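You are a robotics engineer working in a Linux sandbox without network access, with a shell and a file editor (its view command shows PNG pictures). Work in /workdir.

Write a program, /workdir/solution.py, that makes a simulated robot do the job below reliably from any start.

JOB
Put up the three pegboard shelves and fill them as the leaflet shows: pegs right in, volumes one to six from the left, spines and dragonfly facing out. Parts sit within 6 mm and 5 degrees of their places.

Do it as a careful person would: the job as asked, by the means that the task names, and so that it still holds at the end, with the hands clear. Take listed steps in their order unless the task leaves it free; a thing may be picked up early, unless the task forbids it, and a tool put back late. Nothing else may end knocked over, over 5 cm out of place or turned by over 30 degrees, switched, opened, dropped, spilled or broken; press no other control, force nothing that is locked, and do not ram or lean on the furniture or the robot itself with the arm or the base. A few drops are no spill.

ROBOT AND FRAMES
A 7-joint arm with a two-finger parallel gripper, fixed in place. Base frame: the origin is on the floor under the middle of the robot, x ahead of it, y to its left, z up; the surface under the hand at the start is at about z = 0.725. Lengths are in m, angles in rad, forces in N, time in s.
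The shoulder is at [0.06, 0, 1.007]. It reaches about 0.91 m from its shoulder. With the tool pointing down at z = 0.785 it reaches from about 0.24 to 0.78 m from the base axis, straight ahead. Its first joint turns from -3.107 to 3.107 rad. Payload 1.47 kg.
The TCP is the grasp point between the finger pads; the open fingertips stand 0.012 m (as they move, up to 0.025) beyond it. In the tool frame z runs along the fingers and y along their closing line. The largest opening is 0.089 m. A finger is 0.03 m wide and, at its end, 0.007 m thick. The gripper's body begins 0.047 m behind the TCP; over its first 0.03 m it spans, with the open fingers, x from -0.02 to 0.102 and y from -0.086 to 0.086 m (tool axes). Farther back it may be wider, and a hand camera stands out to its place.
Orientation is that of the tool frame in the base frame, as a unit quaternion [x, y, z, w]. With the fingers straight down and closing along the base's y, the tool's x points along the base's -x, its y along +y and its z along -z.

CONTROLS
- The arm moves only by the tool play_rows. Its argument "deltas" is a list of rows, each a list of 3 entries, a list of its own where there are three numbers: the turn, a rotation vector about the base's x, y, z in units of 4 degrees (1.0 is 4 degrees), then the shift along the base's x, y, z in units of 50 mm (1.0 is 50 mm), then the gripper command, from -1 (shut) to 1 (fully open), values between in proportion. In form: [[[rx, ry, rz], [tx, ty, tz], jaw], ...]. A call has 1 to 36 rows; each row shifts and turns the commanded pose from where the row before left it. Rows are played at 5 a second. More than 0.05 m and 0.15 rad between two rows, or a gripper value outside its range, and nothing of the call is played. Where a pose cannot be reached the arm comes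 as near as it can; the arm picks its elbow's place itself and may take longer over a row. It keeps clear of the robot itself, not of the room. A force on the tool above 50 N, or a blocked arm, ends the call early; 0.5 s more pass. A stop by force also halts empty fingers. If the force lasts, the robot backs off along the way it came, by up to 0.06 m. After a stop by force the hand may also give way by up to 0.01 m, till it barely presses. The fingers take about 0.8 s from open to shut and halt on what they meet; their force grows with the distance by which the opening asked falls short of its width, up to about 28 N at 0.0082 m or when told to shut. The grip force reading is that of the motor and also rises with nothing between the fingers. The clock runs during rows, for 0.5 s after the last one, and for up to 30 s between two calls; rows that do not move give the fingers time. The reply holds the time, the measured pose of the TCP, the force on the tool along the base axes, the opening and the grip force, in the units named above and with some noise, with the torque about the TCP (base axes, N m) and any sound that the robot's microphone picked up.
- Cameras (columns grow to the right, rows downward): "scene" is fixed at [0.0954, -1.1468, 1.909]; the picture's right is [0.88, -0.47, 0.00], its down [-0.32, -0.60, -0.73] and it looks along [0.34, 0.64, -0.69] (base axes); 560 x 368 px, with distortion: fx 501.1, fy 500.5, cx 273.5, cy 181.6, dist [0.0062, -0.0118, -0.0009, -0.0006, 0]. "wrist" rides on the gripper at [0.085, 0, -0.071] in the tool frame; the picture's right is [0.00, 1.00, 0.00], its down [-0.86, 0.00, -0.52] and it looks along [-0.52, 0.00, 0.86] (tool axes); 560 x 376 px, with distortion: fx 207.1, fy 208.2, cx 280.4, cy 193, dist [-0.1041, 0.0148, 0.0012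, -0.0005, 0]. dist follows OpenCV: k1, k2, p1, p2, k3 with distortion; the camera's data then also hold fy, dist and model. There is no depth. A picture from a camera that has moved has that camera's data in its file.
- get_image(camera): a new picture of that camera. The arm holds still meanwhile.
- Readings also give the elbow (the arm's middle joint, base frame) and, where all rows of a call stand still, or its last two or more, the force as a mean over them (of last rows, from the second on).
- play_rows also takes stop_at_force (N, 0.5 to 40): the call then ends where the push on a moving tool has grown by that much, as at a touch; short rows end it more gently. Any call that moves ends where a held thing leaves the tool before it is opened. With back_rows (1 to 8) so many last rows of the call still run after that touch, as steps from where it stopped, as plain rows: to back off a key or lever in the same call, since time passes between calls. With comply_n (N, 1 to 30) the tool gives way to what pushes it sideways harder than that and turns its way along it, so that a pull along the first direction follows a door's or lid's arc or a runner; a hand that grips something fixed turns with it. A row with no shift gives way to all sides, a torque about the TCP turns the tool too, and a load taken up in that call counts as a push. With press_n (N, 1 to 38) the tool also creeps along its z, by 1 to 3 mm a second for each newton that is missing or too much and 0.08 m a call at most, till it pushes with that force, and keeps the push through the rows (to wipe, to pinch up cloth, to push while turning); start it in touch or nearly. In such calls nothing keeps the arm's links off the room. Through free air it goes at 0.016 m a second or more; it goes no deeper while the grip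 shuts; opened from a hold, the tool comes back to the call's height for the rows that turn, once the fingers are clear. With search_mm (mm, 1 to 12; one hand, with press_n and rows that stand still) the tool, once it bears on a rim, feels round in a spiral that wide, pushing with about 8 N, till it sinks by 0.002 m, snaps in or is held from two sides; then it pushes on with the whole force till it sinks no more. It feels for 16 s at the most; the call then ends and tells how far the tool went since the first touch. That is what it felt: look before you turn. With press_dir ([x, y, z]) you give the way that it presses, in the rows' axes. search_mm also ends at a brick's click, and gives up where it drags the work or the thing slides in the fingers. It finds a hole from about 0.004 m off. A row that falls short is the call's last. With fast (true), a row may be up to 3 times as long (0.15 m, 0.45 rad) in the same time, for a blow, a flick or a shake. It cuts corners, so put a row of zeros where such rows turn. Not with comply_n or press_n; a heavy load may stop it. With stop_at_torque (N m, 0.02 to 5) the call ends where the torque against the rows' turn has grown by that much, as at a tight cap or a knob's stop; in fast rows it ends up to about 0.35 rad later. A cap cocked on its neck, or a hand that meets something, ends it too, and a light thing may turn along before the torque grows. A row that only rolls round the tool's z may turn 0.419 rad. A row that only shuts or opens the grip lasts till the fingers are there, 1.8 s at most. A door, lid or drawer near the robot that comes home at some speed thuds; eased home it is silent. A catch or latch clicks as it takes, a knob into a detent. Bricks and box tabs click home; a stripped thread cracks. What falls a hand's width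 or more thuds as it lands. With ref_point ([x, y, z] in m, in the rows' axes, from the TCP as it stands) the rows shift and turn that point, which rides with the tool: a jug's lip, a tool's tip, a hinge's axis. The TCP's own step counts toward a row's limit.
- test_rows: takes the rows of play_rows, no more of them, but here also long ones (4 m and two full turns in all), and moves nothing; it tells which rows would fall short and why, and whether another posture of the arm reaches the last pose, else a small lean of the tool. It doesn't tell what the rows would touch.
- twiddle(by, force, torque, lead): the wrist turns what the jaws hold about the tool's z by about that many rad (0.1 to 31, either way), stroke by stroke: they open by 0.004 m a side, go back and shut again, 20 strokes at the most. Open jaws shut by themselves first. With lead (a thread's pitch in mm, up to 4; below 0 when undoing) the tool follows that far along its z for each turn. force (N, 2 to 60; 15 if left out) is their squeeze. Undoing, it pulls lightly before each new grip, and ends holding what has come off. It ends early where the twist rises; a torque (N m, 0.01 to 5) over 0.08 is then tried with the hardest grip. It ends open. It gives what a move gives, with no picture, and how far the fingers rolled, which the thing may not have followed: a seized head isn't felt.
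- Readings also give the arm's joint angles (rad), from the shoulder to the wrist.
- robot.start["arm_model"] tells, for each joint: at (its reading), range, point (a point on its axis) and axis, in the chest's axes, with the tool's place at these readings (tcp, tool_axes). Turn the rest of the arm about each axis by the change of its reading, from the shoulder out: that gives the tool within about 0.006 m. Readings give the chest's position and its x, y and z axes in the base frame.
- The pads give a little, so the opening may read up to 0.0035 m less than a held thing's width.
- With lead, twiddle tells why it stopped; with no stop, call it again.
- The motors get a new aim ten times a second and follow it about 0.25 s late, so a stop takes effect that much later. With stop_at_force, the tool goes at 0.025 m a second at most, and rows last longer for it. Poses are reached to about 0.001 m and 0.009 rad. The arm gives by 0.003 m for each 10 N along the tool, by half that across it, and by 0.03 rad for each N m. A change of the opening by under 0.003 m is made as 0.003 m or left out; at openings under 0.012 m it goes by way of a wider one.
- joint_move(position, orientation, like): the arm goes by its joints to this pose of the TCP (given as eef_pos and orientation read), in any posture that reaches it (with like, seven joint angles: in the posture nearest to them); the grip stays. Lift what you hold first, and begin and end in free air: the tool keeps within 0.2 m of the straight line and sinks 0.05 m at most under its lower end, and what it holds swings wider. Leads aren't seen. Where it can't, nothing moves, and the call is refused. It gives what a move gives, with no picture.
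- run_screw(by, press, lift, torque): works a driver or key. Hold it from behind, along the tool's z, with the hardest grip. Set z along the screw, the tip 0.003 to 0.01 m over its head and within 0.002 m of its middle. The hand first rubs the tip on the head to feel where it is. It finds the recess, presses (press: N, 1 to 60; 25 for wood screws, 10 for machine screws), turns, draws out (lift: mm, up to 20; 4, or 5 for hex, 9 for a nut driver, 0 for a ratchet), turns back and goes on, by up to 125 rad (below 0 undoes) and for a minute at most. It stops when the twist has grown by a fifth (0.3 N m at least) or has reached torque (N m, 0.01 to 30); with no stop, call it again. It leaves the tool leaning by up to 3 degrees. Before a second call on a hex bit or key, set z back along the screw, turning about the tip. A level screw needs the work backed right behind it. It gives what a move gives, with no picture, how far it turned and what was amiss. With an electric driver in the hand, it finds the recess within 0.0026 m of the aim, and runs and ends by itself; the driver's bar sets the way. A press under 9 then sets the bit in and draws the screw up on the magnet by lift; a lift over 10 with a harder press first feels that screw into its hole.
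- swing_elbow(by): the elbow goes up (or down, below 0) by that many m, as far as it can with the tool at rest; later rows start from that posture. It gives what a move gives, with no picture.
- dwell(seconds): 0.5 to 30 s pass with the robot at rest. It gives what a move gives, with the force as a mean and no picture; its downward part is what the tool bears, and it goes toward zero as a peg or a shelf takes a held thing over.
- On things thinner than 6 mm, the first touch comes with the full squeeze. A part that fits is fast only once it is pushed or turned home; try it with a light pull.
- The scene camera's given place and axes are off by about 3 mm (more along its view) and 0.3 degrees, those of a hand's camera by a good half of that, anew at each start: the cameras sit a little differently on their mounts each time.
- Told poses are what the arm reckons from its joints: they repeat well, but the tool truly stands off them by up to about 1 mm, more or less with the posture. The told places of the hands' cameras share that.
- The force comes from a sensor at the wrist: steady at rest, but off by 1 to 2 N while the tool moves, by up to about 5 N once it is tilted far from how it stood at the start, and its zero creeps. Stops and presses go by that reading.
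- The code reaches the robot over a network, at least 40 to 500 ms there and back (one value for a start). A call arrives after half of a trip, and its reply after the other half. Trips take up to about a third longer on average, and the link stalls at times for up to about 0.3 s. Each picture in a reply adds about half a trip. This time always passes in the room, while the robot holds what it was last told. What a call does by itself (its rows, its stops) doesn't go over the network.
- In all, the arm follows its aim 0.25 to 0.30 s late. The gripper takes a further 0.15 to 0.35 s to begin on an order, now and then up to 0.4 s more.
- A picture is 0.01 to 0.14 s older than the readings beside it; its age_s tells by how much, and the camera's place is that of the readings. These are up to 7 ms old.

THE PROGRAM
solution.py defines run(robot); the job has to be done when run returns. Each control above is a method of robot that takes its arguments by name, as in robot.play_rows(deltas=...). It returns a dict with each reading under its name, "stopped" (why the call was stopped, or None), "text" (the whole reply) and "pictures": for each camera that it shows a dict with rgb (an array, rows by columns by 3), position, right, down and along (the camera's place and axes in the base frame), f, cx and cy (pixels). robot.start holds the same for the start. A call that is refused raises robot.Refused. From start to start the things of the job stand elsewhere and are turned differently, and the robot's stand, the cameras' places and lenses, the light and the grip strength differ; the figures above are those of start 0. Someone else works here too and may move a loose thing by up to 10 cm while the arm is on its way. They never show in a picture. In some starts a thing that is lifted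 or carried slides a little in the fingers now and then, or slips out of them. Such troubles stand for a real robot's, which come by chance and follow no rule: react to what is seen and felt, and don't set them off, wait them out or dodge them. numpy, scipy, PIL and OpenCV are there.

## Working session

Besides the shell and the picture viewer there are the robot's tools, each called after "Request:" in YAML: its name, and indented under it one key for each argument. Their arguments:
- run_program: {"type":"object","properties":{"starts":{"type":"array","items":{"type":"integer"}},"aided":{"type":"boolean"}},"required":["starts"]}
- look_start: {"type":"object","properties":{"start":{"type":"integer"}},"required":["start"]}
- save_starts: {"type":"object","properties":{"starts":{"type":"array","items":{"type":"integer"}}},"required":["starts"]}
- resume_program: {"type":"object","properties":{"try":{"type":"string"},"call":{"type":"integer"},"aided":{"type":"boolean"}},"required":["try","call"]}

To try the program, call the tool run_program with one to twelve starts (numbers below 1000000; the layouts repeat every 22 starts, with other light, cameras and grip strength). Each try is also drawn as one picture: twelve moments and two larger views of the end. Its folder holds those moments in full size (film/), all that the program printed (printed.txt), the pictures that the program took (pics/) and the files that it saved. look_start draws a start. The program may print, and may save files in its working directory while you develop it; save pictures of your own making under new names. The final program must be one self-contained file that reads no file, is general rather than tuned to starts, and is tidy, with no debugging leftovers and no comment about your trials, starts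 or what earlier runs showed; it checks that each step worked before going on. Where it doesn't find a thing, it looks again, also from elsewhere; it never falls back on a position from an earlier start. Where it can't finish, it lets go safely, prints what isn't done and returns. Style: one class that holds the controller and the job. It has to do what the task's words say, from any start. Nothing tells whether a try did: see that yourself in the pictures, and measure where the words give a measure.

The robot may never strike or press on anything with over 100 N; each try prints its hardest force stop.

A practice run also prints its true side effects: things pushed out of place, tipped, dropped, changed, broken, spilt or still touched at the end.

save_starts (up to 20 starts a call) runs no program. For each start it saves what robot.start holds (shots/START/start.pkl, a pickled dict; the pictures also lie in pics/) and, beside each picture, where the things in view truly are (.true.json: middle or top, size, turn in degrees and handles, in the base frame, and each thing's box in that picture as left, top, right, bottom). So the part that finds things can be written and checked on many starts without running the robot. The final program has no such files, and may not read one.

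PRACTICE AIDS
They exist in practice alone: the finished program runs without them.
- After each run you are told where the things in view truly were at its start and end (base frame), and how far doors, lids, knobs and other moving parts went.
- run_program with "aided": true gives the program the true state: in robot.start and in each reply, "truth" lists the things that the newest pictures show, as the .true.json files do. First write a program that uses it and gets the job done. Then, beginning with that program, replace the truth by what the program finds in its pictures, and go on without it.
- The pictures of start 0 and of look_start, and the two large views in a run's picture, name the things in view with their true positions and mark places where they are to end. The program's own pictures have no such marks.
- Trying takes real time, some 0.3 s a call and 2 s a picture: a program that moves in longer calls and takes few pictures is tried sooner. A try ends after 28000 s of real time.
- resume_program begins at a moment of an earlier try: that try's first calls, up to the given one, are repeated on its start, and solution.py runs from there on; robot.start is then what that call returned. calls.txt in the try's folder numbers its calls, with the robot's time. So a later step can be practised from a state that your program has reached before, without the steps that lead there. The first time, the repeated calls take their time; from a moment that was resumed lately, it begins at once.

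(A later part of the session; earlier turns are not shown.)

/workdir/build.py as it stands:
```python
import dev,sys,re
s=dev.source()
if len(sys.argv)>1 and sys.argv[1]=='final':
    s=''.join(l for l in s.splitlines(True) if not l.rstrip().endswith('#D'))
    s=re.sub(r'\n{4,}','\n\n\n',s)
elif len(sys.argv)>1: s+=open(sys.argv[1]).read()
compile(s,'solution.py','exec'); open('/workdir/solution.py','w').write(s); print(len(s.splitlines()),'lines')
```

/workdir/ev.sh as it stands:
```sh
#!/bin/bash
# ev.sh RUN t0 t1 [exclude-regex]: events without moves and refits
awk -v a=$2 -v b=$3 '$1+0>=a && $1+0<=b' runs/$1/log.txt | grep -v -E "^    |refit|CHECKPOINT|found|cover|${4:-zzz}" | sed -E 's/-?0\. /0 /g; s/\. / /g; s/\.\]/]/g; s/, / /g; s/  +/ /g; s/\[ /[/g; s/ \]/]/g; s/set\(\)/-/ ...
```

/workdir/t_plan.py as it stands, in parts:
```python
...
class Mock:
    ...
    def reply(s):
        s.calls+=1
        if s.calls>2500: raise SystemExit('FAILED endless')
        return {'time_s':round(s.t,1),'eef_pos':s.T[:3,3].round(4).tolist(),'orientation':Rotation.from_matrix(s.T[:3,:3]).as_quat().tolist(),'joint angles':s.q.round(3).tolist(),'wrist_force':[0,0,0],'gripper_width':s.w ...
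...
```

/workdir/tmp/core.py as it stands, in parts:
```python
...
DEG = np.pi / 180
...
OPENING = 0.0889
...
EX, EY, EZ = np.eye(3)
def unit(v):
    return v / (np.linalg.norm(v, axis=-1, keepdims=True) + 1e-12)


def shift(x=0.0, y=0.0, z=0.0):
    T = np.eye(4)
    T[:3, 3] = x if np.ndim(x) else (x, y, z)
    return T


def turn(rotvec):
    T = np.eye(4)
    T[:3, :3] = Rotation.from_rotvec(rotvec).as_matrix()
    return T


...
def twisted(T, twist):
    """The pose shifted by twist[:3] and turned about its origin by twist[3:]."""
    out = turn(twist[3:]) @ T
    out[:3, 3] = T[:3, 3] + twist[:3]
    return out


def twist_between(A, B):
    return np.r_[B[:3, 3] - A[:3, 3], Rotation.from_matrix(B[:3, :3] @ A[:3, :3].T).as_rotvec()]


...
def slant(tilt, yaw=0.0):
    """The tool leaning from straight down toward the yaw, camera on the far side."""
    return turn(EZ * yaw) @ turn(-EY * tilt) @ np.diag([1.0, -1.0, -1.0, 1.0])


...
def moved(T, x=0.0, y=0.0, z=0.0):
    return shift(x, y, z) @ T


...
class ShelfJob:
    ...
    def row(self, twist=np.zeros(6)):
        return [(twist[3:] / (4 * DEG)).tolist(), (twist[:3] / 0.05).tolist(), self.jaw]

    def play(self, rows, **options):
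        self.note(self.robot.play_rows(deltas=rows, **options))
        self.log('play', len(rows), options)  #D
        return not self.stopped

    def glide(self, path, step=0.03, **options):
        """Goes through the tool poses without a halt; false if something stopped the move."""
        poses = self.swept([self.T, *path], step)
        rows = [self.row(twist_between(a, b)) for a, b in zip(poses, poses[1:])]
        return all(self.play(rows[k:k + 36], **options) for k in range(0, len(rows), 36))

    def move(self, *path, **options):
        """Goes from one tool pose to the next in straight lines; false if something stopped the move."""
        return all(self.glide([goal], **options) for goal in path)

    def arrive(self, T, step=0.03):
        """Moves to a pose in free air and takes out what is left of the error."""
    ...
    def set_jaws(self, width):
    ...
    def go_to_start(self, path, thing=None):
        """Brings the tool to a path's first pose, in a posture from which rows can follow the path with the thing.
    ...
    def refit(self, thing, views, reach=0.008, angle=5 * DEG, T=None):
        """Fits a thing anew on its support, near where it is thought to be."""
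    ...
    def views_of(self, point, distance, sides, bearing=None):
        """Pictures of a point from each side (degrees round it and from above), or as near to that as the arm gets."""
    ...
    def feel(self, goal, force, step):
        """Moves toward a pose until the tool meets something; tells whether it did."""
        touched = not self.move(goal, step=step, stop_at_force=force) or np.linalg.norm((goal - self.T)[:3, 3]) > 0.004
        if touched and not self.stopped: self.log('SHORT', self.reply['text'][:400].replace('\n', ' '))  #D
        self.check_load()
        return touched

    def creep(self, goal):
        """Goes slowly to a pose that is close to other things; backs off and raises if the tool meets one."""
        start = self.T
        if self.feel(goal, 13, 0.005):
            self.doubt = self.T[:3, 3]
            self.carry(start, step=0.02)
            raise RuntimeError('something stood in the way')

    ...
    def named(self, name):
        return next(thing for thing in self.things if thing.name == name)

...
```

```bash
cd /workdir && cat > x_tq.py <<'E'
def go(job):
    job.stuck, job.doubt, job.parkings = set(), None, 0
    book = job.named(job.flat)
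    def measure():
        job.set_jaws(OPENING)
        views = job.views_of(book.T[:3, 3], 0.25, ((0, 5), (50, 30)))
        fits = [job.refit(book, views, 0.01, 8 * DEG, twisted(book.T, np.r_[0, 0, 0, 0, 0, a * DEG])) for a in range(-48, 49, 12)]
        return max(fits, key=lambda f: f.score)
    sign = 1
    for opening, axis, press, tilt in ((0.046, 2, 7, 0), (0.08, 2, 7, 0), (0.08, 2, 15, 0), (0.066, 0, 15, 0), (0.066, 0, 25, 0), (0.066, None, 15, 45), (0.056, None, 15, 0)):
        bearing = np.arctan2(book.T[1, 3], book.T[0, 3])
        if axis is not None:
            line = book.T[:3, axis]
            yaw = np.arctan2(line[1], line[0]) - np.pi / 2
            yaw = bearing + (yaw - bearing + np.pi / 2) % np.pi - np.pi / 2
        else:
            yaw = bearing - sign * 20 * DEG
        at = slant(tilt * DEG, yaw)
        at[:3, 3] = book.T[:3, 3] + 0.011 * EZ - at[:3, :3] @ (-0.0155 * np.sign(tilt), 0, np.interp(opening, (0, .022, .044, .066, .089), (.025, .0242, .022, .018, .012)))
        motion = shift(book.T[:3, 3]) @ turn(EZ * sign * 40 * DEG) @ shift(-book.T[:3, 3])
        path = [moved(at, z=0.12), moved(at, z=0.02), at, motion @ at]
        job.set_jaws(opening)
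        job.go_to_start(path, book)
        job.creep(path[1]); job.arrive(path[1])
        job.feel(moved(at, z=-0.014), 5, 0.002)
        touch = (job.T - at)[2, 3]
        job.play([job.row()] * 3, press_n=press, press_dir=[0, 0, -1])
        job.glide([moved(motion @ at, (job.T - at)[:3, 3])], 0.012, press_n=press, press_dir=[0, 0, -1])
        F, M, w = job.force, job.reply.get('moment'), job.width
        job.move(moved(job.T, z=0.02), step=0.008); job.move(moved(job.T, z=0.1))
        fit = measure()
        print(opening, axis, press, tilt, 'touch', round(touch * 1000, 1), 'asked', sign * 40, 'got', (twist_between(book.T, fit.T) * ([1000] * 3 + [57.3] * 3)).round(1), round(fit.score, 2), F, M, w)
        book.T = fit.T
        sign = -sign
E
python resume.py 020_start0 flat x_tq.py
```

```text
2655 lines
time 164.0
call 82 164.1 s get_image
```

Request:
resume_program:
  try: "020_start0"
  call: 82
  aided: true

```text
start 0: the program crashed; ended at 167 s after 2 calls; force stops 0; side effects: none; picture: runs/026_start0/film.png
truly, at the start (base frame, m): oak peg middle [0.55, 0.108, 0.746], turned -90.0 degrees; oak peg middle [0.55, 0.062, 0.746], turned -90.0 degrees; short walnut board middle [0.54, -0.225, 0.783], turned 0.0 degrees; oak peg middle [0.55, 0.012, 0.746], turned -90.0 degrees; oak peg middle [0.55, -0.038, 0.746], turned -90.0 degrees; long walnut board middle [0.66, -0.33, 0.783], turned -90.0 degrees; oak peg middle [0.55, -0.088, 0.746], turned -90.0 degrees; oak peg middle [0.55, -0.142, 0.746], turned -90.0 degrees; short walnut board middle [0.54, -0.295, 0.783], turned 0.0 degrees; blue pocket volume middle [0.635, 0.259, 0.79], turned -91.0 degrees; green pocket volume middle [0.75, 0.36, 0.79], turned -71.0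 degrees; red pocket volume middle [0.597, 0.164, 0.79], turned -87.0 degrees; cream pocket volume middle [0.568, 0.312, 0.79], turned -102.0 degrees; teal pocket volume middle [0.545, 0.208, 0.79], turned -88.0 degrees; brown pocket volume middle [0.625, 0.412, 0.79], turned -99.0 degrees; small black bookend middle [0.467, 0.432, 0.765], turned -43.0 degrees
truly, at the end (base frame, m): oak peg middle [0.55, 0.108, 0.746], turned -90.0 degrees; oak peg middle [0.55, 0.062, 0.746], turned -90.0 degrees; short walnut board middle [0.54, -0.225, 0.783], turned 0.0 degrees; oak peg middle [0.55, 0.012, 0.746], turned -90.0 degrees; oak peg middle [0.55, -0.038, 0.746], turned -90.0 degrees; long walnut board middle [0.66, -0.33, 0.783], turned -90.0 degrees; oak peg middle [0.55, -0.088, 0.746], turned -90.0 degrees; oak peg middle [0.55, -0.142, 0.746], turned -90.0 degrees; short walnut board middle [0.54, -0.295, 0.783], turned 0.0 degrees; blue pocket volume middle [0.635, 0.259, 0.79], turned -91.0 degrees; green pocket volume middle [0.75, 0.36, 0.79], turned -71.0 degrees; red pocket volume middle [0.597, 0.164, 0.79], turned -87.0 degrees; cream pocket volume middle [0.497, -0.555, 0.736], turned 0.0 degrees; teal pocket volume middle [0.545, 0.208, 0.79], turned -88.0 degrees; brown pocket volume middle [0.625, 0.412, 0.79], turned -99.0 degrees; small black bookend middle [0.467, 0.432, 0.765], turned -43.0 degrees
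Traceback (most recent call last):
  File "solution.py", line 2655, in run
    go(job)
    ~~^^^^^
  File "solution.py", line 2632, in go
    job.go_to_start(path, book)
    ~~~~~~~~~~~~~~~^^^^^^^^^^^^
  File "solution.py", line 842, in go_to_start
    if self.go_by_rows(path, around, 7 if self.held else 1) or self.go_by_joints(path, around):
                                                               ~~~~~~~~~~~~~~~~~^^^^^^^^^^^^^^
  File "solution.py", line 815, in go_by_joints
    for touched, cost, q in self.postures(path, around, 160):
                            ~~~~~~~~~~~~~^^^^^^^^^^^^^^^^^^^
  File "solution.py", line 704, in postures
    q, there = self.solve(key, np.vstack([self.q, self.planned, seeds]), 30)
                                                  ^^^^^^^^^^^^
AttributeError: 'ShelfJob' object has no attribute 'planned'. Did you mean: 'plan_leg'?
```

```bash
cd /workdir && python - <<'E'
s=open('x_tq.py').read()
s=s.replace("job.stuck, job.doubt, job.parkings = set(), None, 0","job.stuck, job.doubt, job.parkings, job.planned = set(), None, 0, job.q")
s=s.replace("in ((0.046, 2, 7, 0),","in ((0.05, None, 7, 0), (0.046, 2, 7, 0),")
s=s.replace("        path = [moved(at, z=0.12)","        if opening == 0.05:\n            motion = shift(0.37 - book.T[0, 3], -0.41 - book.T[1, 3])\n        path = [moved(at, z=0.12)")
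s=s.replace("        fit = measure()\n","        if opening == 0.05:\n            book.T = motion @ book.T\n        fit = measure()\n")
open('x_tq.py','w').write(s)
E
python resume.py 020_start0 flat x_tq.py
```

```text
2659 lines
time 164.0
call 82 164.1 s get_image
```

Request:
resume_program:
  try: "020_start0"
  call: 82
  aided: true

```text
start 0: the program ran to its end; ended at 390 s after 112 calls; force stops 0; side effects: none; picture: runs/027_start0/film.png
truly, at the start (base frame, m): oak peg middle [0.55, 0.108, 0.746], turned -90.0 degrees; oak peg middle [0.55, 0.062, 0.746], turned -90.0 degrees; short walnut board middle [0.54, -0.225, 0.783], turned 0.0 degrees; oak peg middle [0.55, 0.012, 0.746], turned -90.0 degrees; oak peg middle [0.55, -0.038, 0.746], turned -90.0 degrees; long walnut board middle [0.66, -0.33, 0.783], turned -90.0 degrees; oak peg middle [0.55, -0.088, 0.746], turned -90.0 degrees; oak peg middle [0.55, -0.142, 0.746], turned -90.0 degrees; short walnut board middle [0.54, -0.295, 0.783], turned 0.0 degrees; blue pocket volume middle [0.635, 0.259, 0.79], turned -91.0 degrees; green pocket volume middle [0.75, 0.36, 0.79], turned -71.0 degrees; red pocket volume middle [0.597, 0.164, 0.79], turned -87.0 degrees; cream pocket volume middle [0.568, 0.312, 0.79], turned -102.0 degrees; teal pocket volume middle [0.545, 0.208, 0.79], turned -88.0 degrees; brown pocket volume middle [0.625, 0.412, 0.79], turned -99.0 degrees; small black bookend middle [0.467, 0.432, 0.765], turned -43.0 degrees
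truly, at the end (base frame, m): oak peg middle [0.55, 0.108, 0.746], turned -90.0 degrees; oak peg middle [0.55, 0.062, 0.746], turned -90.0 degrees; short walnut board middle [0.54, -0.225, 0.783], turned 0.0 degrees; oak peg middle [0.55, 0.012, 0.746], turned -90.0 degrees; oak peg middle [0.55, -0.038, 0.746], turned -90.0 degrees; long walnut board middle [0.66, -0.33, 0.783], turned -90.0 degrees; oak peg middle [0.55, -0.088, 0.746], turned -90.0 degrees; oak peg middle [0.55, -0.142, 0.746], turned -90.0 degrees; short walnut board middle [0.54, -0.295, 0.783], turned 0.0 degrees; blue pocket volume middle [0.635, 0.259, 0.79], turned -91.0 degrees; green pocket volume middle [0.75, 0.36, 0.79], turned -71.0 degrees; red pocket volume middle [0.597, 0.164, 0.79], turned -87.0 degrees; cream pocket volume middle [0.383, -0.418, 0.736], turned 96.0 degrees; teal pocket volume middle [0.545, 0.208, 0.79], turned -88.0 degrees; brown pocket volume middle [0.625, 0.412, 0.79], turned -99.0 degrees; small black bookend middle [0.467, 0.432, 0.765], turned -43.0 degrees
0.05 None 7 0 touch 1.6 asked 40 got [ 2.6 -3.4  0.   0.   0.  -0. ] 0.57 [ 2.  -2.6  6.7] [-0.01, -0.02, 0.01] 0.0504
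0.046 2 7 0 touch 1.9 asked -40 got [ 1.9  2.7  0.  -0.   0.  -2. ] 0.55 [-2.4 -1.1  6.7] [0.13, 0.08, 0.13] 0.0458
0.08 2 7 0 touch 1.0 asked 40 got [ 2.1 -1.6  0.   0.  -0.  -0.1] 0.57 [-0.4  0.5  1.8] [0.09, 0.05, -0.03] 0.0791
0.08 2 15 0 touch 1.2 asked -40 got [ 2.  -1.3  0.   0.  -0.  -0.1] 0.56 [0.2 0.1 8. ] [0.01, -0.05, 0.06] 0.0836
0.066 0 15 0 touch 1.7 asked 40 got [ 0.3 -0.1  0.  -0.   0.  -0.1] 0.59 [ 0.   0.3 -0.9] [-0.04, 0.01, 0.0] 0.0655
0.066 0 25 0 touch 1.8 asked -40 got [ 3.6 -3.2  0.   0.  -0.  -0. ] 0.58 [ 0.  -0.7 -1.1] [0.1, 0.03, 0.0] 0.0655
0.066 None 15 45 touch 0.7 asked 40 got [ 0.2  0.3  0.  -0.   0.  -0.3] 0.54 [-0.7  0.3  0.8] [-0.12, -0.09, 0.11] 0.0648
0.056 None 15 0 touch 1.7 asked -40 got [ 2.  -2.2  0.   0.   0.   0.1] 0.56 [-1.4  0.2  1.1] [0.09, 0.02, 0.04] 0.0514
```

```bash
cd /workdir && grep -B1 -A1 press_n runs/027_start0/log.txt | sed -E 's/, / /g; s/press_dir.: \[0 0 -1\]//' | cut -c1-230 | head -42
```

```text
    178.1 play 17 {'stop_at_force': 5} [0.4995 -0.5549 0.7695] [-0.911 1.129 0.023 0.86 -0.023 1.154 0.293] F [-0.5 -0.1 0.5] w 0.0497 0.1 stopped in row 12: the force on the tool changed by as much as was asked; the commanded pos
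    179.3 play 3 {'press_n': 7 '} [0.5 -0.5551 0.7694] [-0.911 1.131 0.023 0.859 -0.023 1.15 0.291] F [-1.3 1.2 7.0] w 0.05 1.0 
    183.4 play 17 {'press_n': 7 '} [0.3725 -0.4137 0.7695] [-0.935 0.456 0.01 2.058 -0.003 0.618 0.262] F [2.0 -2.6 6.7] w 0.0504 1.0 
    184.6 play 3 {} [0.3693 -0.4103 0.7833] [-0.93 0.417 0.007 2.065 -0.005 0.658 0.264] F [0.0 -0.4 -0.4] w 0.05 0.0 
--
    207.9 play 17 {'stop_at_force': 5} [0.373 -0.4136 0.7705] [-0.899 0.459 -0.024 2.046 0.023 0.639 0.634] F [-0.2 0.0 -0.2] w 0.0455 0.0 stopped in row 12: the force on the tool changed by as much as was asked; the commanded pos
    209.2 play 3 {'press_n': 7 '} [0.3733 -0.4136 0.7703] [-0.899 0.461 -0.024 2.046 0.021 0.635 0.628] F [-1.3 2.8 8.9] w 0.0458 0.8 
    213.4 play 18 {'press_n': 7 '} [0.3719 -0.416 0.7702] [-0.756 0.468 -0.176 2.042 0.126 0.639 1.25] F [-2.4 -1.1 6.7] w 0.0458 1.4 
    214.7 play 3 {} [0.3718 -0.4131 0.7857] [-0.745 0.429 -0.185 2.047 0.117 0.674 1.26] F [-0.1 -0.1 -0.2] w 0.0455 0.1 
--
    237.9 play 17 {'stop_at_force': 5} [0.3751 -0.4107 0.7623] [-0.45 0.532 -0.48 2.037 0.393 0.661 0.414] F [-0.1 -0.2 0.3] w 0.0801 0.5 stopped in row 12: the force on the tool changed by as much as was asked; the commanded pose
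    239.9 play 3 {'press_n': 7 '} [0.3751 -0.4115 0.7603] [-0.452 0.539 -0.478 2.035 0.398 0.654 0.412] F [-1.1 1.2 7.5] w 0.0858 5.6 
    241.0 play 18 {'press_n': 7 '} [0.3756 -0.4116 0.7627] [-0.457 0.532 -0.475 2.035 0.387 0.66 0.386] F [-0.4 0.5 1.8] w 0.0791 0.5 stopped in row 3: the held thing left the tool; the commanded pose is now the measured one
    242.2 play 3 {} [0.3756 -0.4118 0.7827] [-0.438 0.487 -0.499 2.039 0.356 0.696 0.405] F [-0.3 0.2 -0.5] w 0.0791 0.1 
--
    266.8 play 18 {'stop_at_force': 5} [0.3776 -0.4125 0.7625] [-1.1 0.489 0.19 2.039 -0.152 0.625 0.796] F [-0.2 0.0 0.3] w 0.0801 0.0 stopped in row 13: the force on the tool changed by as much as was asked; the commanded pose n
    268.6 play 3 {'press_n': 15 '} [0.3794 -0.4145 0.7625] [-1.1 0.496 0.19 2.026 -0.15 0.63 0.791] F [-0.5 2.5 15.1] w 0.0791 6.5 
    273.5 play 18 {'press_n': 15 '} [0.3782 -0.4145 0.7474] [-0.941 0.52 0.024 2.032 -0.023 0.588 1.407] F [0.2 0.1 8.0] w 0.0836 4.4 
    274.6 play 3 {} [0.377 -0.4125 0.7621] [-0.935 0.482 0.021 2.039 -0.021 0.623 1.407] F [0.0 0.2 -0.1] w 0.0812 0.3 stopped in row 3: the held thing left the tool; the commanded pose is now the measured one
--
    297.6 play 18 {'stop_at_force': 5} [0.3781 -0.4143 0.7667] [-0.796 0.48 -0.122 2.03 0.093 0.637 -0.946] F [-0.4 0.0 0.6] w 0.0655 0.7 stopped in row 13: the force on the tool changed by as much as was asked; the commanded pose
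    299.5 play 3 {'press_n': 15 '} [0.379 -0.4159 0.7632] [-0.799 0.49 -0.12 2.028 0.096 0.625 -0.949] F [-2.0 0.9 9.8] w 0.0745 3.8 
    300.5 play 18 {'press_n': 15 '} [0.3789 -0.4148 0.767] [-0.801 0.482 -0.119 2.026 0.094 0.639 -0.958] F [0.0 0.3 -0.9] w 0.0655 0.5 stopped in row 2: the held thing left the tool; the commanded pose is now the measured one
    301.7 play 3 {} [0.3796 -0.4157 0.787] [-0.796 0.438 -0.124 2.023 0.086 0.681 -0.955] F [-0.3 0.3 -0.4] w 0.0655 0.0 
--
    323.4 play 18 {'stop_at_force': 5} [0.3795 -0.4142 0.7668] [-0.784 0.483 -0.136 2.023 0.105 0.644 -0.951] F [0.1 -0.1 -0.5] w 0.0655 0.1 stopped in row 13: the force on the tool changed by as much as was asked; the commanded p
    325.3 play 3 {'press_n': 25 '} [0.3827 -0.4182 0.7658] [-0.78 0.494 -0.136 2.016 0.105 0.628 -0.946] F [0.2 2.1 20.2] w 0.0665 7.9 
    326.0 play 18 {'press_n': 25 '} [0.3826 -0.417 0.7673] [-0.78 0.49 -0.136 2.014 0.105 0.641 -0.946] F [0.0 -0.7 -1.1] w 0.0655 0.0 stopped in row 1: the held thing left the tool; the commanded pose is now the measured one
    327.2 play 3 {} [0.3826 -0.4178 0.7876] [-0.777 0.447 -0.143 2.012 0.096 0.681 -0.941] F [-0.2 0.1 -0.6] w 0.0655 0.1 
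--
    350.6 play 17 {'stop_at_force': 5} [0.382 -0.4156 0.7714] [-1.525 0.909 0.939 2.347 0.817 -1.065 -0.822] F [-1.5 0.3 -0.4] w 0.0655 0.2 stopped in row 12: the force on the tool changed by as much as was asked; the commanded po
    352.8 play 3 {'press_n': 15 '} [0.3827 -0.4156 0.7716] [-1.52 0.915 0.929 2.353 0.791 -1.079 -0.805] F [-4.0 4.6 17.7] w 0.0626 7.0 
    354.1 play 18 {'press_n': 15 '} [0.3841 -0.4179 0.7718] [-1.553 0.89 0.922 2.381 0.73 -1.025 -0.81] F [-0.7 0.3 0.8] w 0.0648 0.1 stopped in row 4: the held thing left the tool; the commanded pose is now the measured one
    355.3 play 3 {} [0.3851 -0.418 0.7907] [-1.576 0.829 0.965 2.393 0.787 -0.988 -0.833] F [-1.0 -0.1 -1.2] w 0.0648 0.1 
--
    376.8 play 17 {'stop_at_force': 5} [0.3831 -0.417 0.7685] [-1.239 0.513 0.34 2.002 -0.267 0.672 -0.246] F [-0.2 -0.4 -0.7] w 0.056 0.1 stopped in row 12: the force on the tool changed by as much as was asked; the commanded pos
    379.4 play 3 {'press_n': 15 '} [0.3851 -0.4198 0.7656] [-1.232 0.527 0.333 1.99 -0.271 0.665 -0.244] F [1.1 -1.4 9.0] w 0.0644 3.4 
    380.6 play 18 {'press_n': 15 '} [0.3842 -0.4232 0.7695] [-1.218 0.518 0.316 1.986 -0.26 0.668 -0.202] F [-1.4 0.2 1.1] w 0.0514 1.1 stopped in row 4: the held thing left the tool; the commanded pose is now the measured one
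    381.9 play 3 {} [0.3845 -0.422 0.7886] [-1.227 0.475 0.33 1.991 -0.236 0.7 -0.216] F [-0.1 -0.6 -1.0] w 0.0563 0.1 
```

```bash
cd /workdir; grep -h press_n runs/025_start*/log.txt | grep -c . ; grep -h press_n runs/025_start*/log.txt | grep stopped | sed -E 's/, / /g' | cut -c1-220 | head; cat > x_tq.py <<'E'
def go(job):
    job.stuck, job.doubt, job.parkings, job.planned = set(), None, 0, job.q
    book = job.named(job.flat)
    def measure():
        job.set_jaws(OPENING)
        views = job.views_of(book.T[:3, 3], 0.25, ((0, 5), (50, 30)))
        fits = [job.refit(book, views, 0.01, 8 * DEG, twisted(book.T, np.r_[0, 0, 0, 0, 0, a * DEG])) for a in range(-48, 49, 12)]
        return max(fits, key=lambda f: f.score)
    sign = 1
    for opening, press, tilt, radius, rows, loops, out in ((0.045, 7, 0, 0, 0, 0, 0), (0.046, 7, 0, 0.008, 9, 4, 0), (0.046, 7, 0, 0.008, 12, 6, 0), (0.046, 7, 0, 0.005, 9, 8, 0),
                                        (0.046, 7, 55, 0.008, 12, 6, 0.03), (0.046, 7, 40, 0.006, 12, 6, 0), (0.046, 4, 0, 0.007, 12, 6, 0), (0.036, 7, 0, 0.007, 12, 6, 0)):
        bearing = np.arctan2(book.T[1, 3], book.T[0, 3])
        at = slant(tilt * DEG, bearing - sign * 20 * DEG)
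        at[:3, 3] = book.T[:3, 3] + 0.011 * EZ - out * unit(book.T[:3, 3] * (1, 1, 0)) - at[:3, :3] @ (-0.0155 * np.sign(tilt), 0, 0.025 - 0.08 * opening)
        motion = shift(book.T[:3, 3]) @ turn(EZ * sign * 40 * DEG) @ shift(-book.T[:3, 3])
        if not loops:
            motion = shift(0.39 - book.T[0, 3], -0.43 - book.T[1, 3])
        path = [moved(at, z=0.12), moved(at, z=0.02), at, motion @ at]
        job.set_jaws(opening)
        job.go_to_start(path, book)
        job.creep(path[1]); job.arrive(path[1])
        job.feel(moved(at, z=-0.014), 5, 0.002)
        start = job.T
        if loops:
            way = twist_between(start, motion @ start)
            shares = np.arange(1, rows * loops + 1) / rows / loops
            poses = [moved(twisted(start, way * s), radius * min(1, 2 * loops * s, 2 * loops * (1 - s)) * np.array([np.cos(2 * np.pi * loops * s), np.sin(2 * np.pi * loops * s), 0])) for s in shares]
            ok = job.glide(poses, 0.02, press_n=press, press_dir=[0, 0, -1])
        else:
            ok = job.glide([motion @ start], 0.008, press_n=press, press_dir=[0, 0, -1])
            book.T = motion @ book.T
        F, M, w = job.force, job.reply.get('moment'), job.width
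        end = twist_between(motion @ start, job.T)
        job.move(moved(job.T, z=0.02), step=0.008); job.move(moved(job.T, z=0.1))
        fit = measure()
        print(opening, press, tilt, radius, rows, loops, ok, 'asked', sign * 40, 'got', (twist_between(book.T, fit.T) * ([1000] * 3 + [57.3] * 3)).round(1)[[0, 1, 5]], round(fit.score, 2), F, w, (end * ([1000] * 3 + [57.3] * 3)).round(1))
        book.T = fit.T
        sign = -sign
E
python resume.py 020_start0 flat x_tq.py
```

```text
81
2659 lines
time 164.0
call 82 164.1 s get_image
```

Request:
resume_program:
  try: "020_start0"
  call: 82
  aided: true

```text
start 0: the program ran to its end; ended at 473 s after 113 calls; force stops 0; side effects: none; picture: runs/028_start0/film.png
truly, at the start (base frame, m): oak peg middle [0.55, 0.108, 0.746], turned -90.0 degrees; oak peg middle [0.55, 0.062, 0.746], turned -90.0 degrees; short walnut board middle [0.54, -0.225, 0.783], turned 0.0 degrees; oak peg middle [0.55, 0.012, 0.746], turned -90.0 degrees; oak peg middle [0.55, -0.038, 0.746], turned -90.0 degrees; long walnut board middle [0.66, -0.33, 0.783], turned -90.0 degrees; oak peg middle [0.55, -0.088, 0.746], turned -90.0 degrees; oak peg middle [0.55, -0.142, 0.746], turned -90.0 degrees; short walnut board middle [0.54, -0.295, 0.783], turned 0.0 degrees; blue pocket volume middle [0.635, 0.259, 0.79], turned -91.0 degrees; green pocket volume middle [0.75, 0.36, 0.79], turned -71.0 degrees; red pocket volume middle [0.597, 0.164, 0.79], turned -87.0 degrees; cream pocket volume middle [0.568, 0.312, 0.79], turned -102.0 degrees; teal pocket volume middle [0.545, 0.208, 0.79], turned -88.0 degrees; brown pocket volume middle [0.625, 0.412, 0.79], turned -99.0 degrees; small black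 bookend middle [0.467, 0.432, 0.765], turned -43.0 degrees
truly, at the end (base frame, m): oak peg middle [0.55, 0.108, 0.746], turned -90.0 degrees; oak peg middle [0.55, 0.062, 0.746], turned -90.0 degrees; short walnut board middle [0.54, -0.225, 0.783], turned 0.0 degrees; oak peg middle [0.55, 0.012, 0.746], turned -90.0 degrees; oak peg middle [0.55, -0.038, 0.746], turned -90.0 degrees; long walnut board middle [0.66, -0.33, 0.783], turned -90.0 degrees; oak peg middle [0.55, -0.088, 0.746], turned -90.0 degrees; oak peg middle [0.55, -0.142, 0.746], turned -90.0 degrees; short walnut board middle [0.54, -0.295, 0.783], turned 0.0 degrees; blue pocket volume middle [0.635, 0.259, 0.79], turned -91.0 degrees; green pocket volume middle [0.75, 0.36, 0.79], turned -71.0 degrees; red pocket volume middle [0.597, 0.164, 0.79], turned -87.0 degrees; cream pocket volume middle [0.388, -0.47, 0.736], turned 137.0 degrees; teal pocket volume middle [0.545, 0.208, 0.79], turned -88.0 degrees; brown pocket volume middle [0.625, 0.412, 0.79], turned -99.0 degrees; small black bookend middle [0.467, 0.432, 0.765], turned -43.0 degrees
0.045 7 0 0 0 0 True asked 40 got [ 5.  -4.5  2.4] 0.54 [ 1.8 -2.4  6. ] 0.0455 [ 1.5 -1.2  0.  -0.4 -0.3  0.2]
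0.046 7 0 0.008 9 4 True asked -40 got [ -0.6  -4.  -19.6] 0.58 [-0.4  0.   6.1] 0.0458 [ 1.2 -1.1  0.3 -0.1  0.   0.2]
0.046 7 0 0.008 12 6 True asked 40 got [-2.2 -5.2 21.8] 0.54 [ 0.8 -1.2  5.2] 0.0458 [ 1.5 -1.7 -0.2 -0.4 -0.   0.4]
0.046 7 0 0.005 9 8 True asked -40 got [  4.1  -2.  -18.6] 0.58 [-1.3 -1.1  6.6] 0.0458 [ 0.9 -3.7  0.  -0.3 -0.1  0.2]
0.046 7 55 0.008 12 6 True asked 40 got [-0.6 -9.1 32.5] 0.55 [ 1.9 -2.   5.2] 0.0458 [ 1.4 -2.7 -0.7 -0.7 -0.8  0.4]
0.046 7 40 0.006 12 6 True asked -40 got [ -5.7  -2.7 -18.5] 0.53 [-1.2 -2.9  5.6] 0.0448 [-0.4 -3.8  0.5 -0.6 -0.3 -0.2]
0.046 4 0 0.007 12 6 True asked 40 got [ 1.9 -5.2 32.9] 0.53 [ 1.9 -1.2  3.1] 0.0458 [ 1.4 -0.5  0.  -0.  -0.3  0.5]
0.036 7 0 0.007 12 6 True asked -40 got [ -2.2  -7.9 -28.9] 0.56 [-0.6 -1.7  6. ] 0.0364 [ 1.2 -3.  -0.4 -0.5  0.1 -0.5]
```

```bash
cd /workdir; f(){ awk -v a=$2 -v b=$3 '$1+0>=a && $1+0<=b' runs/$1/log.txt | sed -E 's/, / /g; s/\] \[[^]]*\] F/] F/' | cut -c1-170; echo; }; f 025_start0 3312 3329; f 025_start0 3470 3490;  f 025_start3 1210 1226; f 025_start3 4274 4290
```

```text
    3312.0 play 1 {} [0.543 -0.1119 0.8087] F [2.1 0.3 0.3] w 0.0473 0.1 
    3315.5 play 14 {'stop_at_force': 8} [0.5472 -0.0615 0.7642] F [2.0 -0.1 0.6] w 0.0473 0.0 
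    3316.3 play 1 {} [0.5488 -0.0611 0.7656] F [2.0 -0.1 1.0] w 0.0473 0.1 
    3319.8 play 14 {} [0.5497 -0.0369 0.8439] F [2.0 -1.8 1.3] w 0.0473 1.0 
    3320.6 play 1 {} [0.5507 -0.0366 0.8451] F [1.4 -2.6 1.9] w 0.0473 0.3 
    3322.2 play 1 {} [0.5513 -0.04 0.8471] F [0.4 -6.5 6.6] w 0.0 21.6 
    3323.3 play 2 {} [0.5513 -0.0401 0.8471] F [0.5 -6.6 6.7] w 0.0 21.8 
    3325.3 play 1 {} [0.5515 -0.0397 0.8474] F [2.1 0.2 0.7] w 0.0469 0.1 
    3326.7 play 3 {} [0.5411 -0.1067 0.8042] F [2.5 -0.2 0.6] w 0.0469 0.1 
    3328.2 play 4 {} [0.5489 -0.0609 0.9147] F [2.2 0.5 0.9] w 0.0469 0.2 
3328.2 TROUBLE the fingers did not get hold of the volume 4

    3470.1 play 27 {'stop_at_force': 13} [0.4582 -0.0896 0.7965] F [2.9 0.4 0.9] w 0.0416 0.1 
    3471.0 play 1 {} [0.4591 -0.0902 0.7987] F [2.9 0.3 0.9] w 0.0416 0.0 
3471.0 refit volume 4 2 0.011 [ 0.2  0.   0.  -0.   0.   0.1] 0.48 260 truth cream [-1.9 -0.3  0.2] yaw 18 tilt 88
3471.0 refit volume 4 1 0.002 [ 2.   2.7  0.  -0.  -0.  -0.3] 0.51 125 truth cream [-3.9 -3.   0.2] yaw 18 tilt 88
3471.0 refit volume 4 1 0.022 [ 2.   2.7  0.   0.  -0.  -0.3] 0.51 125 truth cream [-3.9 -3.   0.2] yaw 18 tilt 88
    3474.6 play 14 {'stop_at_force': 8} [0.4832 -0.0385 0.765] F [2.9 0.0 1.0] w 0.0416 0.0 
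    3475.5 play 1 {} [0.4825 -0.0374 0.765] F [3.1 0.2 1.2] w 0.0416 0.0 
    3478.3 play 11 {} [0.4899 -0.0243 0.8248] F [2.6 -0.3 0.5] w 0.042 0.4 
    3479.8 play 1 {} [0.4899 -0.0246 0.8247] F [2.5 -0.5 0.9] w 0.022 27.9 
    3480.8 play 2 {} [0.4899 -0.0246 0.8247] F [2.5 -0.5 1.0] w 0.022 27.6 
3480.8 learn volume 4 [-0.1  0.   0. ] 0.39 0.39 truth cream [-1.8 -0.1  0.3] yaw -6 tilt 59
    3482.6 play 5 {} [0.4905 -0.0237 0.8759] F [2.5 0.3 -0.4] w 0.022 28.0 
    3484.1 play 4 {} [0.4909 -0.0251 0.9765] F [2.5 -0.1 -0.7] w 0.022 27.8 
3484.1 grip volume 4 1 0.75 0.75 [ 0.  0. -0. -0. -0. -0.] truth cream [-2.5  0.1  0.4] yaw -5 tilt 60
    3488.4 play 16 {} [0.4226 -0.4491 1.0337] F [0.4 0.2 -2.4] w 0.022 28.1 
3488.4 grip volume 4 1 0.55 0.56 [-0.  0.  0. -0. -0. -0.] truth cream [-2.7  0.3  0.7] yaw -1 tilt 1

    1210.0 play 1 {} [0.5357 -0.1134 0.8182] F [0.3 0.0 0.8] w 0.0528 0.1 
    1213.6 play 14 {'stop_at_force': 8} [0.5789 -0.1128 0.7681] F [0.0 -0.2 1.1] w 0.0528 0.1 
    1214.6 play 1 {} [0.5787 -0.1127 0.768] F [0.1 -0.3 1.0] w 0.0528 0.1 
    1218.2 play 14 {} [0.6166 -0.1116 0.8411] F [-0.1 -0.4 0.8] w 0.0528 0.0 
    1219.8 play 1 {} [0.6167 -0.1111 0.8411] F [0.0 -0.3 0.6] w 0.0 22.2 
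    1221.0 play 2 {} [0.6167 -0.1111 0.8411] F [-0.1 -0.3 0.6] w 0.0 22.2 
    1222.6 play 1 {} [0.6167 -0.1111 0.8411] F [0.0 -0.4 0.9] w 0.0532 0.1 
    1224.0 play 3 {} [0.5354 -0.1137 0.8181] F [0.6 -0.3 0.4] w 0.0532 0.1 
    1225.8 play 5 {} [0.4588 -0.1189 0.9328] F [0.2 -0.5 0.5] w 0.0532 0.1 
1225.8 TROUBLE the fingers did not get hold of the volume 1

    4276.6 play 14 {'stop_at_force': 8} [0.1871 -0.2396 0.7483] F [0.0 -0.4 0.8] w 0.0528 0.0 
    4280.2 play 14 {} [0.2129 -0.2376 0.8253] F [0.4 -0.9 0.1] w 0.0528 0.0 
    4281.2 play 1 {} [0.2121 -0.2392 0.8263] F [0.1 -1.1 0.1] w 0.0528 0.0 
    4283.2 play 1 {} [0.2122 -0.239 0.8262] F [0.0 -0.9 0.2] w 0.0 21.4 
    4284.4 play 2 {} [0.2122 -0.239 0.8262] F [0.0 -1.0 0.2] w 0.0 21.5 
    4286.0 play 1 {} [0.2122 -0.239 0.8262] F [0.0 -0.9 0.2] w 0.0528 0.1 
    4287.4 play 3 {} [0.1369 -0.2427 0.7901] F [0.1 -0.7 0.3] w 0.0528 0.0 
    4289.4 play 5 {} [0.1879 -0.2396 0.9132] F [0.3 -1.0 0.0] w 0.0528 0.0 
4289.4 TROUBLE the fingers did not get hold of the volume 4
```

```bash
cd /workdir && f(){ awk -v a=$2 -v b=$3 '$1+0>=a && $1+0<=b' runs/$1/log.txt | sed -E 's/, / /g; s/\] \[[^]]*\] F/] F/' | cut -c1-150; echo; }; f 025_start3 1822 1843;  ./ev.sh 025_start3 4029 4208 refused; cat src/g_check.py; grep -n "def views_of" -A42 src/*.py | cut -d- -f3-
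```

```text
    1826.6 play 25 {'press_n': 7 'press_dir': [0 0 -1]} [0.6703 -0.0919 0.7725] F [1.8 -1.1 8.4] w 0.046 0.1 
    1828.0 play 3 {} [0.6673 -0.0908 0.7869] F [0.3 -0.4 0.7] w 0.046 0.1 
    1829.8 play 5 {} [0.5625 -0.1094 0.8609] F [0.2 -0.5 0.2] w 0.046 0.0 
    1831.4 play 1 {} [0.5622 -0.1092 0.8611] F [0.1 -0.6 0.4] w 0.0889 0.1 
    1833.8 play 8 {} [0.5542 -0.0113 0.8359] F [0.0 -0.4 0.6] w 0.0889 0.0 
1833.8 AUDIT blue pocket volume [0.681 -0.105 0.736] -39.0 90 nearest volume 1 [  2. -15.  -0.] 
    1836.6 play 8 {} [0.5558 -0.0731 0.782] F [0.6 -0.8 0.8] w 0.0889 0.1 
    1839.7 swing like [-0.52  0.13  0.76  2.58  0.76 -0.65 -1.68] off 0.05 [0.5873 -0.0141 0.9468] F [0.1 -0.6 0.5] w 0.0889 0.0 
    1842.3 swing like [-1.01  0.61  0.46  2.03  1.24  0.78 -2.42] off 0.01 [0.592 -0.17 0.797] F [0.3 -0.7 0.0] w 0.0889 0.1 
1842.3 AUDIT blue pocket volume [0.723 -0.069 0.736] 61.0 90 nearest volume 1 [44. 21. -0.] 
1842.3 refit volume 1 3 0.022 [25.  25.1  0.  -0.  -0.  -8.5] 0.14 316 truth blue  [19.2 -3.8 -0. ] yaw 20 tilt 90
1842.3 REMEASURE volume 1 [  29.   15.   13. -113.  139.   14.] up [-0.16 -0.99 -0.03] 0.09 truth blue  [ 15.    6.7 -13.3] yaw 32 tilt 90
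1842.3 TROUBLE the volume 1 is not where it was left

4029.6 REMEASURE volume 4 [4 5 -5 2 -2 1] up [-0.02 1 -0.04] 0.15  cream [-0.5 0.5 4.6] yaw 29 tilt 90
4029.6 TROUBLE the volume 4 is not where it was left
4031.6 SEEK volume 4 [0.345 -0.091 0.736]
4036.7 AUDIT cream  [0.348 -0.086 0.736] -45.0 90 nearest volume 2 [-223 8 -14] 
4061.1 sighted [0.347 -0.086 0.736] 0.68 0.65
4207.8 FOUND volume 4 [0.347 -0.086 0.736] up [0 1 0] 0.66 [1 1 0 0 1]  cream [1.1 0.4 0] yaw 30 tilt 90
4207.8 plan volume 4 None
4207.8 route 5.1 [[-0.468 0.014] [-0.589 -0.2] [-0.589 -0.2]] plan_take -
4207.8 loose volume 4  (- np.float64(1.4))
    # ----------------------------------------------------------- checks by eye

    @staticmethod
    def lose(thing, T):
        """Notes that a thing has to be looked for, and near which pose."""
        thing.T, thing.last, thing.placed, thing.movable = None, T, False, False

    def refit(self, thing, views, reach=0.008, angle=5 * DEG, T=None):
        """Fits a thing anew on its support, near where it is thought to be."""
        T = thing.T if T is None else T
        is_round = SYMMETRY.get(thing.kind, 1) > 2 and T[2, 2] > 0.99
        fit = self.fit(thing.shape.edges, T, views, self.world(thing).boxes[1:],
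                       self.flat_moves(reach, 0 if is_round else angle))
        self.log('refit', thing.name, len(views), reach, (twist_between(T, fit.T) * ([1000] * 3 + [57.3] * 3)).round(1), round(fit.score, 2), round(fit.count), self.truly(fit.T, thing))  #D
        return fit

    def confirm(self, thing, views):
        """Refits a thing; false if the newest view does not show it at about that pose."""
        fit = self.refit(thing, views, 0.011)
        close, wide = (self.refit(thing, views[-1:], *span, fit.T) for span in ((0.002, DEG), (0.022, 12 * DEG)))
        if close.score < min(0.22, 0.004 * close.count) or wide.score > close.score + 0.15:
            return False
        thing.T = fit.T
        return True

    def views_of(self, point, distance, sides, bearing=None):
        """Pictures of a point from each side (degrees round it and from above), or as near to that as the arm gets."""
        bearing, views = np.arctan2(point[1], point[0]) if bearing is None else bearing, []
        for side, slope in sides:
            for share, lower, more in ((1, 0, 0), (1, 15, 0.03), (0.5, 0, 0.05), (0.5, 25, 0.08)):
                yaw = bearing + side * share * DEG
                eye = point - slant((slope + lower) * DEG, yaw)[:3, 2] * (distance + more)
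                view = self.look_from(eye, slope + lower + 20, yaw / DEG)
                if view:
                    views.append(view)
                    break
        return views

    def misplacement(self, thing):
        """The shift and turn of a thing from its place, along the pegboard's axes."""
        return (twist_between(thing.goal, thing.T).reshape(2, 3) @ self.board[:3, :3]).ravel()

    def fault(self, thing):
        """How much of the tolerance a thing's misplacement uses up."""
        miss = self.misplacement(thing)
        return max(np.linalg.norm(miss[:3]) / 0.006, np.linalg.norm(miss[3:]) / (5 * DEG))

    def inspect(self, thing):
        """Measures a thing at the pegboard from two sides, and notes whether it is in its place."""
        middle = thing.T[:3, 3]
        views = self.views_of(middle, 0.2 + 0.3 * thing.shape.half.max(), ((-18, 30), (18, 30)), heading(self.board))
        if views and not self.confirm(thing, views):
            self.lose(thing, thing.T)
            raise RuntimeError(f'the {thing.name} does not stand where it was left')
        thing.placed = self.fault(thing) < min(0.55 + 0.1 * thing.tries, 0.95)
        self.log('INSPECT', thing.name, (self.misplacement(thing) * ([1000] * 3 + [57.3] * 3)).round(1), thing.placed, self.truly(thing.goal, thing))  #D

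    def fingers(self):
        return posed(self.T, hand_boxes(self.width + 0.003)[:6])

    def finger_play(self):
        """The small twists of a held thing that come of the fingers' give."""
        pad, (across, closing, along) = carried(self.T, PAD * EZ), self.T[:3, :3].T
        return np.array([np.r_[closing * 0.0005, 0, 0, 0]] + [
            np.r_[np.cross(axis, carried(self.T, self.held.grip[:3, 3]) - pad), axis] * 0.5 * DEG for axis in (across, along)])

    def learn_grip(self):
        """Finds where the thing just gripped sits along the pads, and notes the edges that it shows there."""
        thing, closing, self.held_edges = self.held, self.T[:3, 1], None
        if thing.kind == 'plant':
            return
        views, edges, T = [self.look()], thing.shape.edges, self.T @ thing.grip
        ends = edges[np.abs(edges[:, 3:6] @ T[:3, :3].T @ closing) > 0.7]
        level = np.r_[unit(np.cross(closing, EZ)), 0, 0, 0][None]
        close, wide = (self.fit(ends, T, views, self.fingers(), level * reach) for reach in (0.002, 0.012))
        if wide.score > max(0.3, close.score + 0.08):
            T = wide.T
        elif close.score > 0.2:
            T = close.T
        self.log('learn', thing.name, (twist_between(self.T @ thing.grip, T)[:3] * 1000).round(1), round(close.score, 2), round(wide.score, 2), self.truly(T, thing))  #D
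        thing.grip, self.held_down = inverse(self.T) @ T, -self.T[2, :3]
        moves = np.pad(self.T[:3, :3].T * 0.002, ((0, 0), (0, 3)))
        shown = self.fit(edges, T, views, self.fingers(), moves, self.finger_play()).T
        peaks = self.edge_peaks(edges, shown, views[0], self.fingers(), 0.003)
        if peaks:
            value = peaks.value * np.exp(-0.5 * (peaks.place / 1.5) ** 2)
            place = np.take_along_axis(peaks.place, value.argmax(1)[:, None], 1)
            edges = edges.copy()
            edges[peaks.index, :3] += (peaks.pull * place / (peaks.pull ** 2).sum(1, keepdims=True)) @ shown[:3, :3]
            edges[:, :3] = carried(inverse(T) @ shown, edges[:, :3])
            self.held_edges = np.delete(edges, peaks.index[value.max(1) < 0.15], 0)

    def slid_pose(self, views, down):
        """Where views that share the tool's pose show the held thing, if clearly not where it was; else None.

        Its weight can only make it slide down and swing toward hanging.
        """
        T, pad = self.T @ self.held.grip, carried(self.T, PAD * EZ)
        arm = T[:3, 3] - pad
        closing = self.T[:3, 1] * (1 if np.cross(arm, down) @ self.T[:3, 1] > 0 else -1)
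        hanging = np.arctan2(np.cross(arm, down) @ closing, arm @ down)

        def fit_from(slide, swing, scale):
            seed = shift(pad + down * slide) @ turn(closing * swing * DEG) @ shift(-pad) @ T
            moves = np.array([np.r_[down * 0.007, 0, 0, 0], np.r_[np.cross(down, closing) * (0.001 + 0.15 * slide), 0, 0, 0],
                              np.r_[np.cross(closing, seed[:3, 3] - pad), closing] * 7 * DEG])
            fit = self.fit(self.held_edges, seed, views, self.fingers(), moves * scale, self.finger_play())
            change = twist_between(T, fit.T).reshape(2, 3)
            swung = change[1] @ closing
            fit.T = twisted(T, np.r_[change[0] - closing * (change[0] @ closing), closing * swung])
            slid = carried(fit.T @ inverse(T), pad) - pad
            odd = np.linalg.norm(slid - down * max(slid @ down, 0)) - 0.2 * np.linalg.norm(slid)
            fit.merit = (fit.score - np.linalg.norm(slid) - 0.1 * abs(swung) - 100 * max(odd - 0.0015, 0)
                         - max(-swung - 0.1, 0) * min(np.linalg.norm(np.cross(arm, down)) / 0.01, 1))
            return fit

        still = fit_from(0, 0, 0.1)
        far = still.score < 0.35
        swings = [swing for swing in (0, -12, 12, -25, 25, 38, 51, 64)[:5 + 3 * far] if swing * DEG < max(hanging, 0.2) + 0.3]
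        best = max((fit_from(slide, swing, 1) for slide in (0.004, 0.016, 0.028, 0.04, 0.052)[:3 + 2 * far]
                    for swing in swings), key=lambda fit: fit.merit)
        self.log('SLID' if best.merit > max(still.score + 0.06, 0.3) else 'grip', self.held.name, len(views), round(still.score, 2), round(best.score, 2), (twist_between(T, best.T) * ([1000] * 3 + [57.3] * 3)).round(), self.truly(T, self.held))  #D
        return best.T if best.merit > max(still.score + 0.06, 0.3) else None

    def follow_grip(self):
        """Looks whether the held thing has slid down or swung between the pads, and corrects its grip.

        A slide counts only if it also shows before another background.
        """
        if self.held_edges is None:
            return
        first, here = self.look(), self.T
        down, self.held_down = unit((self.held_down - here[2, :3]) * (1, 0, 1)), -here[2, :3]
        if self.slid_pose([first], here[:3, :3] @ down) is None:
            return
        self.rise(0.04)
        self.check_load()
        first.T, second = self.T @ inverse(here) @ first.T, self.look()
        newest, both = (self.slid_pose(views, self.T[:3, :3] @ down) for views in ([second], [first, second]))
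        if newest is not None:
            agreed = both is not None and np.linalg.norm(twist_between(newest, both) * (1, 1, 1, 0.06, 0.06, 0.06)) < 0.008
            self.held.grip = inverse(self.T) @ (both if agreed else newest)
        self.creep(here)
src/g_check.py:26:    def views_of(self, point, distance, sides, bearing=None):
        """Pictures of a point from each side (degrees round it and from above), or as near to that as the arm gets."""
        bearing, views = np.arctan2(point[1], point[0]) if bearing is None else bearing, []
        for side, slope in sides:
            for share, lower, more in ((1, 0, 0), (1, 15, 0.03), (0.5, 0, 0.05), (0.5, 25, 0.08)):
                yaw = bearing + side * share * DEG
                eye = point - slant((slope + lower) * DEG, yaw)[:3, 2] * (distance + more)
                view = self.look_from(eye, slope + lower + 20, yaw / DEG)
                if view:
                    views.append(view)
                    break
        return views

    def misplacement(self, thing):
        """The shift and turn of a thing from its place, along the pegboard's axes."""
        return (twist_between(thing.goal, thing.T).reshape(2, 3) @ self.board[:3, :3]).ravel()

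    def fault(self, thing):
        """How much of the tolerance a thing's misplacement uses up."""
        miss = self.misplacement(thing)
        return max(np.linalg.norm(miss[:3]) / 0.006, np.linalg.norm(miss[3:]) / (5 * DEG))

    def inspect(self, thing):
        """Measures a thing at the pegboard from two sides, and notes whether it is in its place."""
        middle = thing.T[:3, 3]
        views = self.views_of(middle, 0.2 + 0.3 * thing.shape.half.max(), ((-18, 30), (18, 30)), heading(self.board))
        if views and not self.confirm(thing, views):
            self.lose(thing, thing.T)
            raise RuntimeError(f'the {thing.name} does not stand where it was left')
        thing.placed = self.fault(thing) < min(0.55 + 0.1 * thing.tries, 0.95)
        self.log('INSPECT', thing.name, (self.misplacement(thing) * ([1000] * 3 + [57.3] * 3)).round(1), thing.placed, self.truly(thing.goal, thing))  #D

    def fingers(self):
        return posed(self.T, hand_boxes(self.width + 0.003)[:6])

    def finger_play(self):
        """The small twists of a held thing that come of the fingers' give."""
        pad, (across, closing, along) = carried(self.T, PAD * EZ), self.T[:3, :3].T
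        return np.array([np.r_[closing * 0.0005, 0, 0, 0]] + [
            np.r_[np.cross(axis, carried(self.T, self.held.grip[:3, 3]) - pad), axis] * 0.5 * DEG for axis in (across, along)])

    def learn_grip(self):
        """Finds where the thing just gripped sits along the pads, and notes the edges that it shows there."""
```

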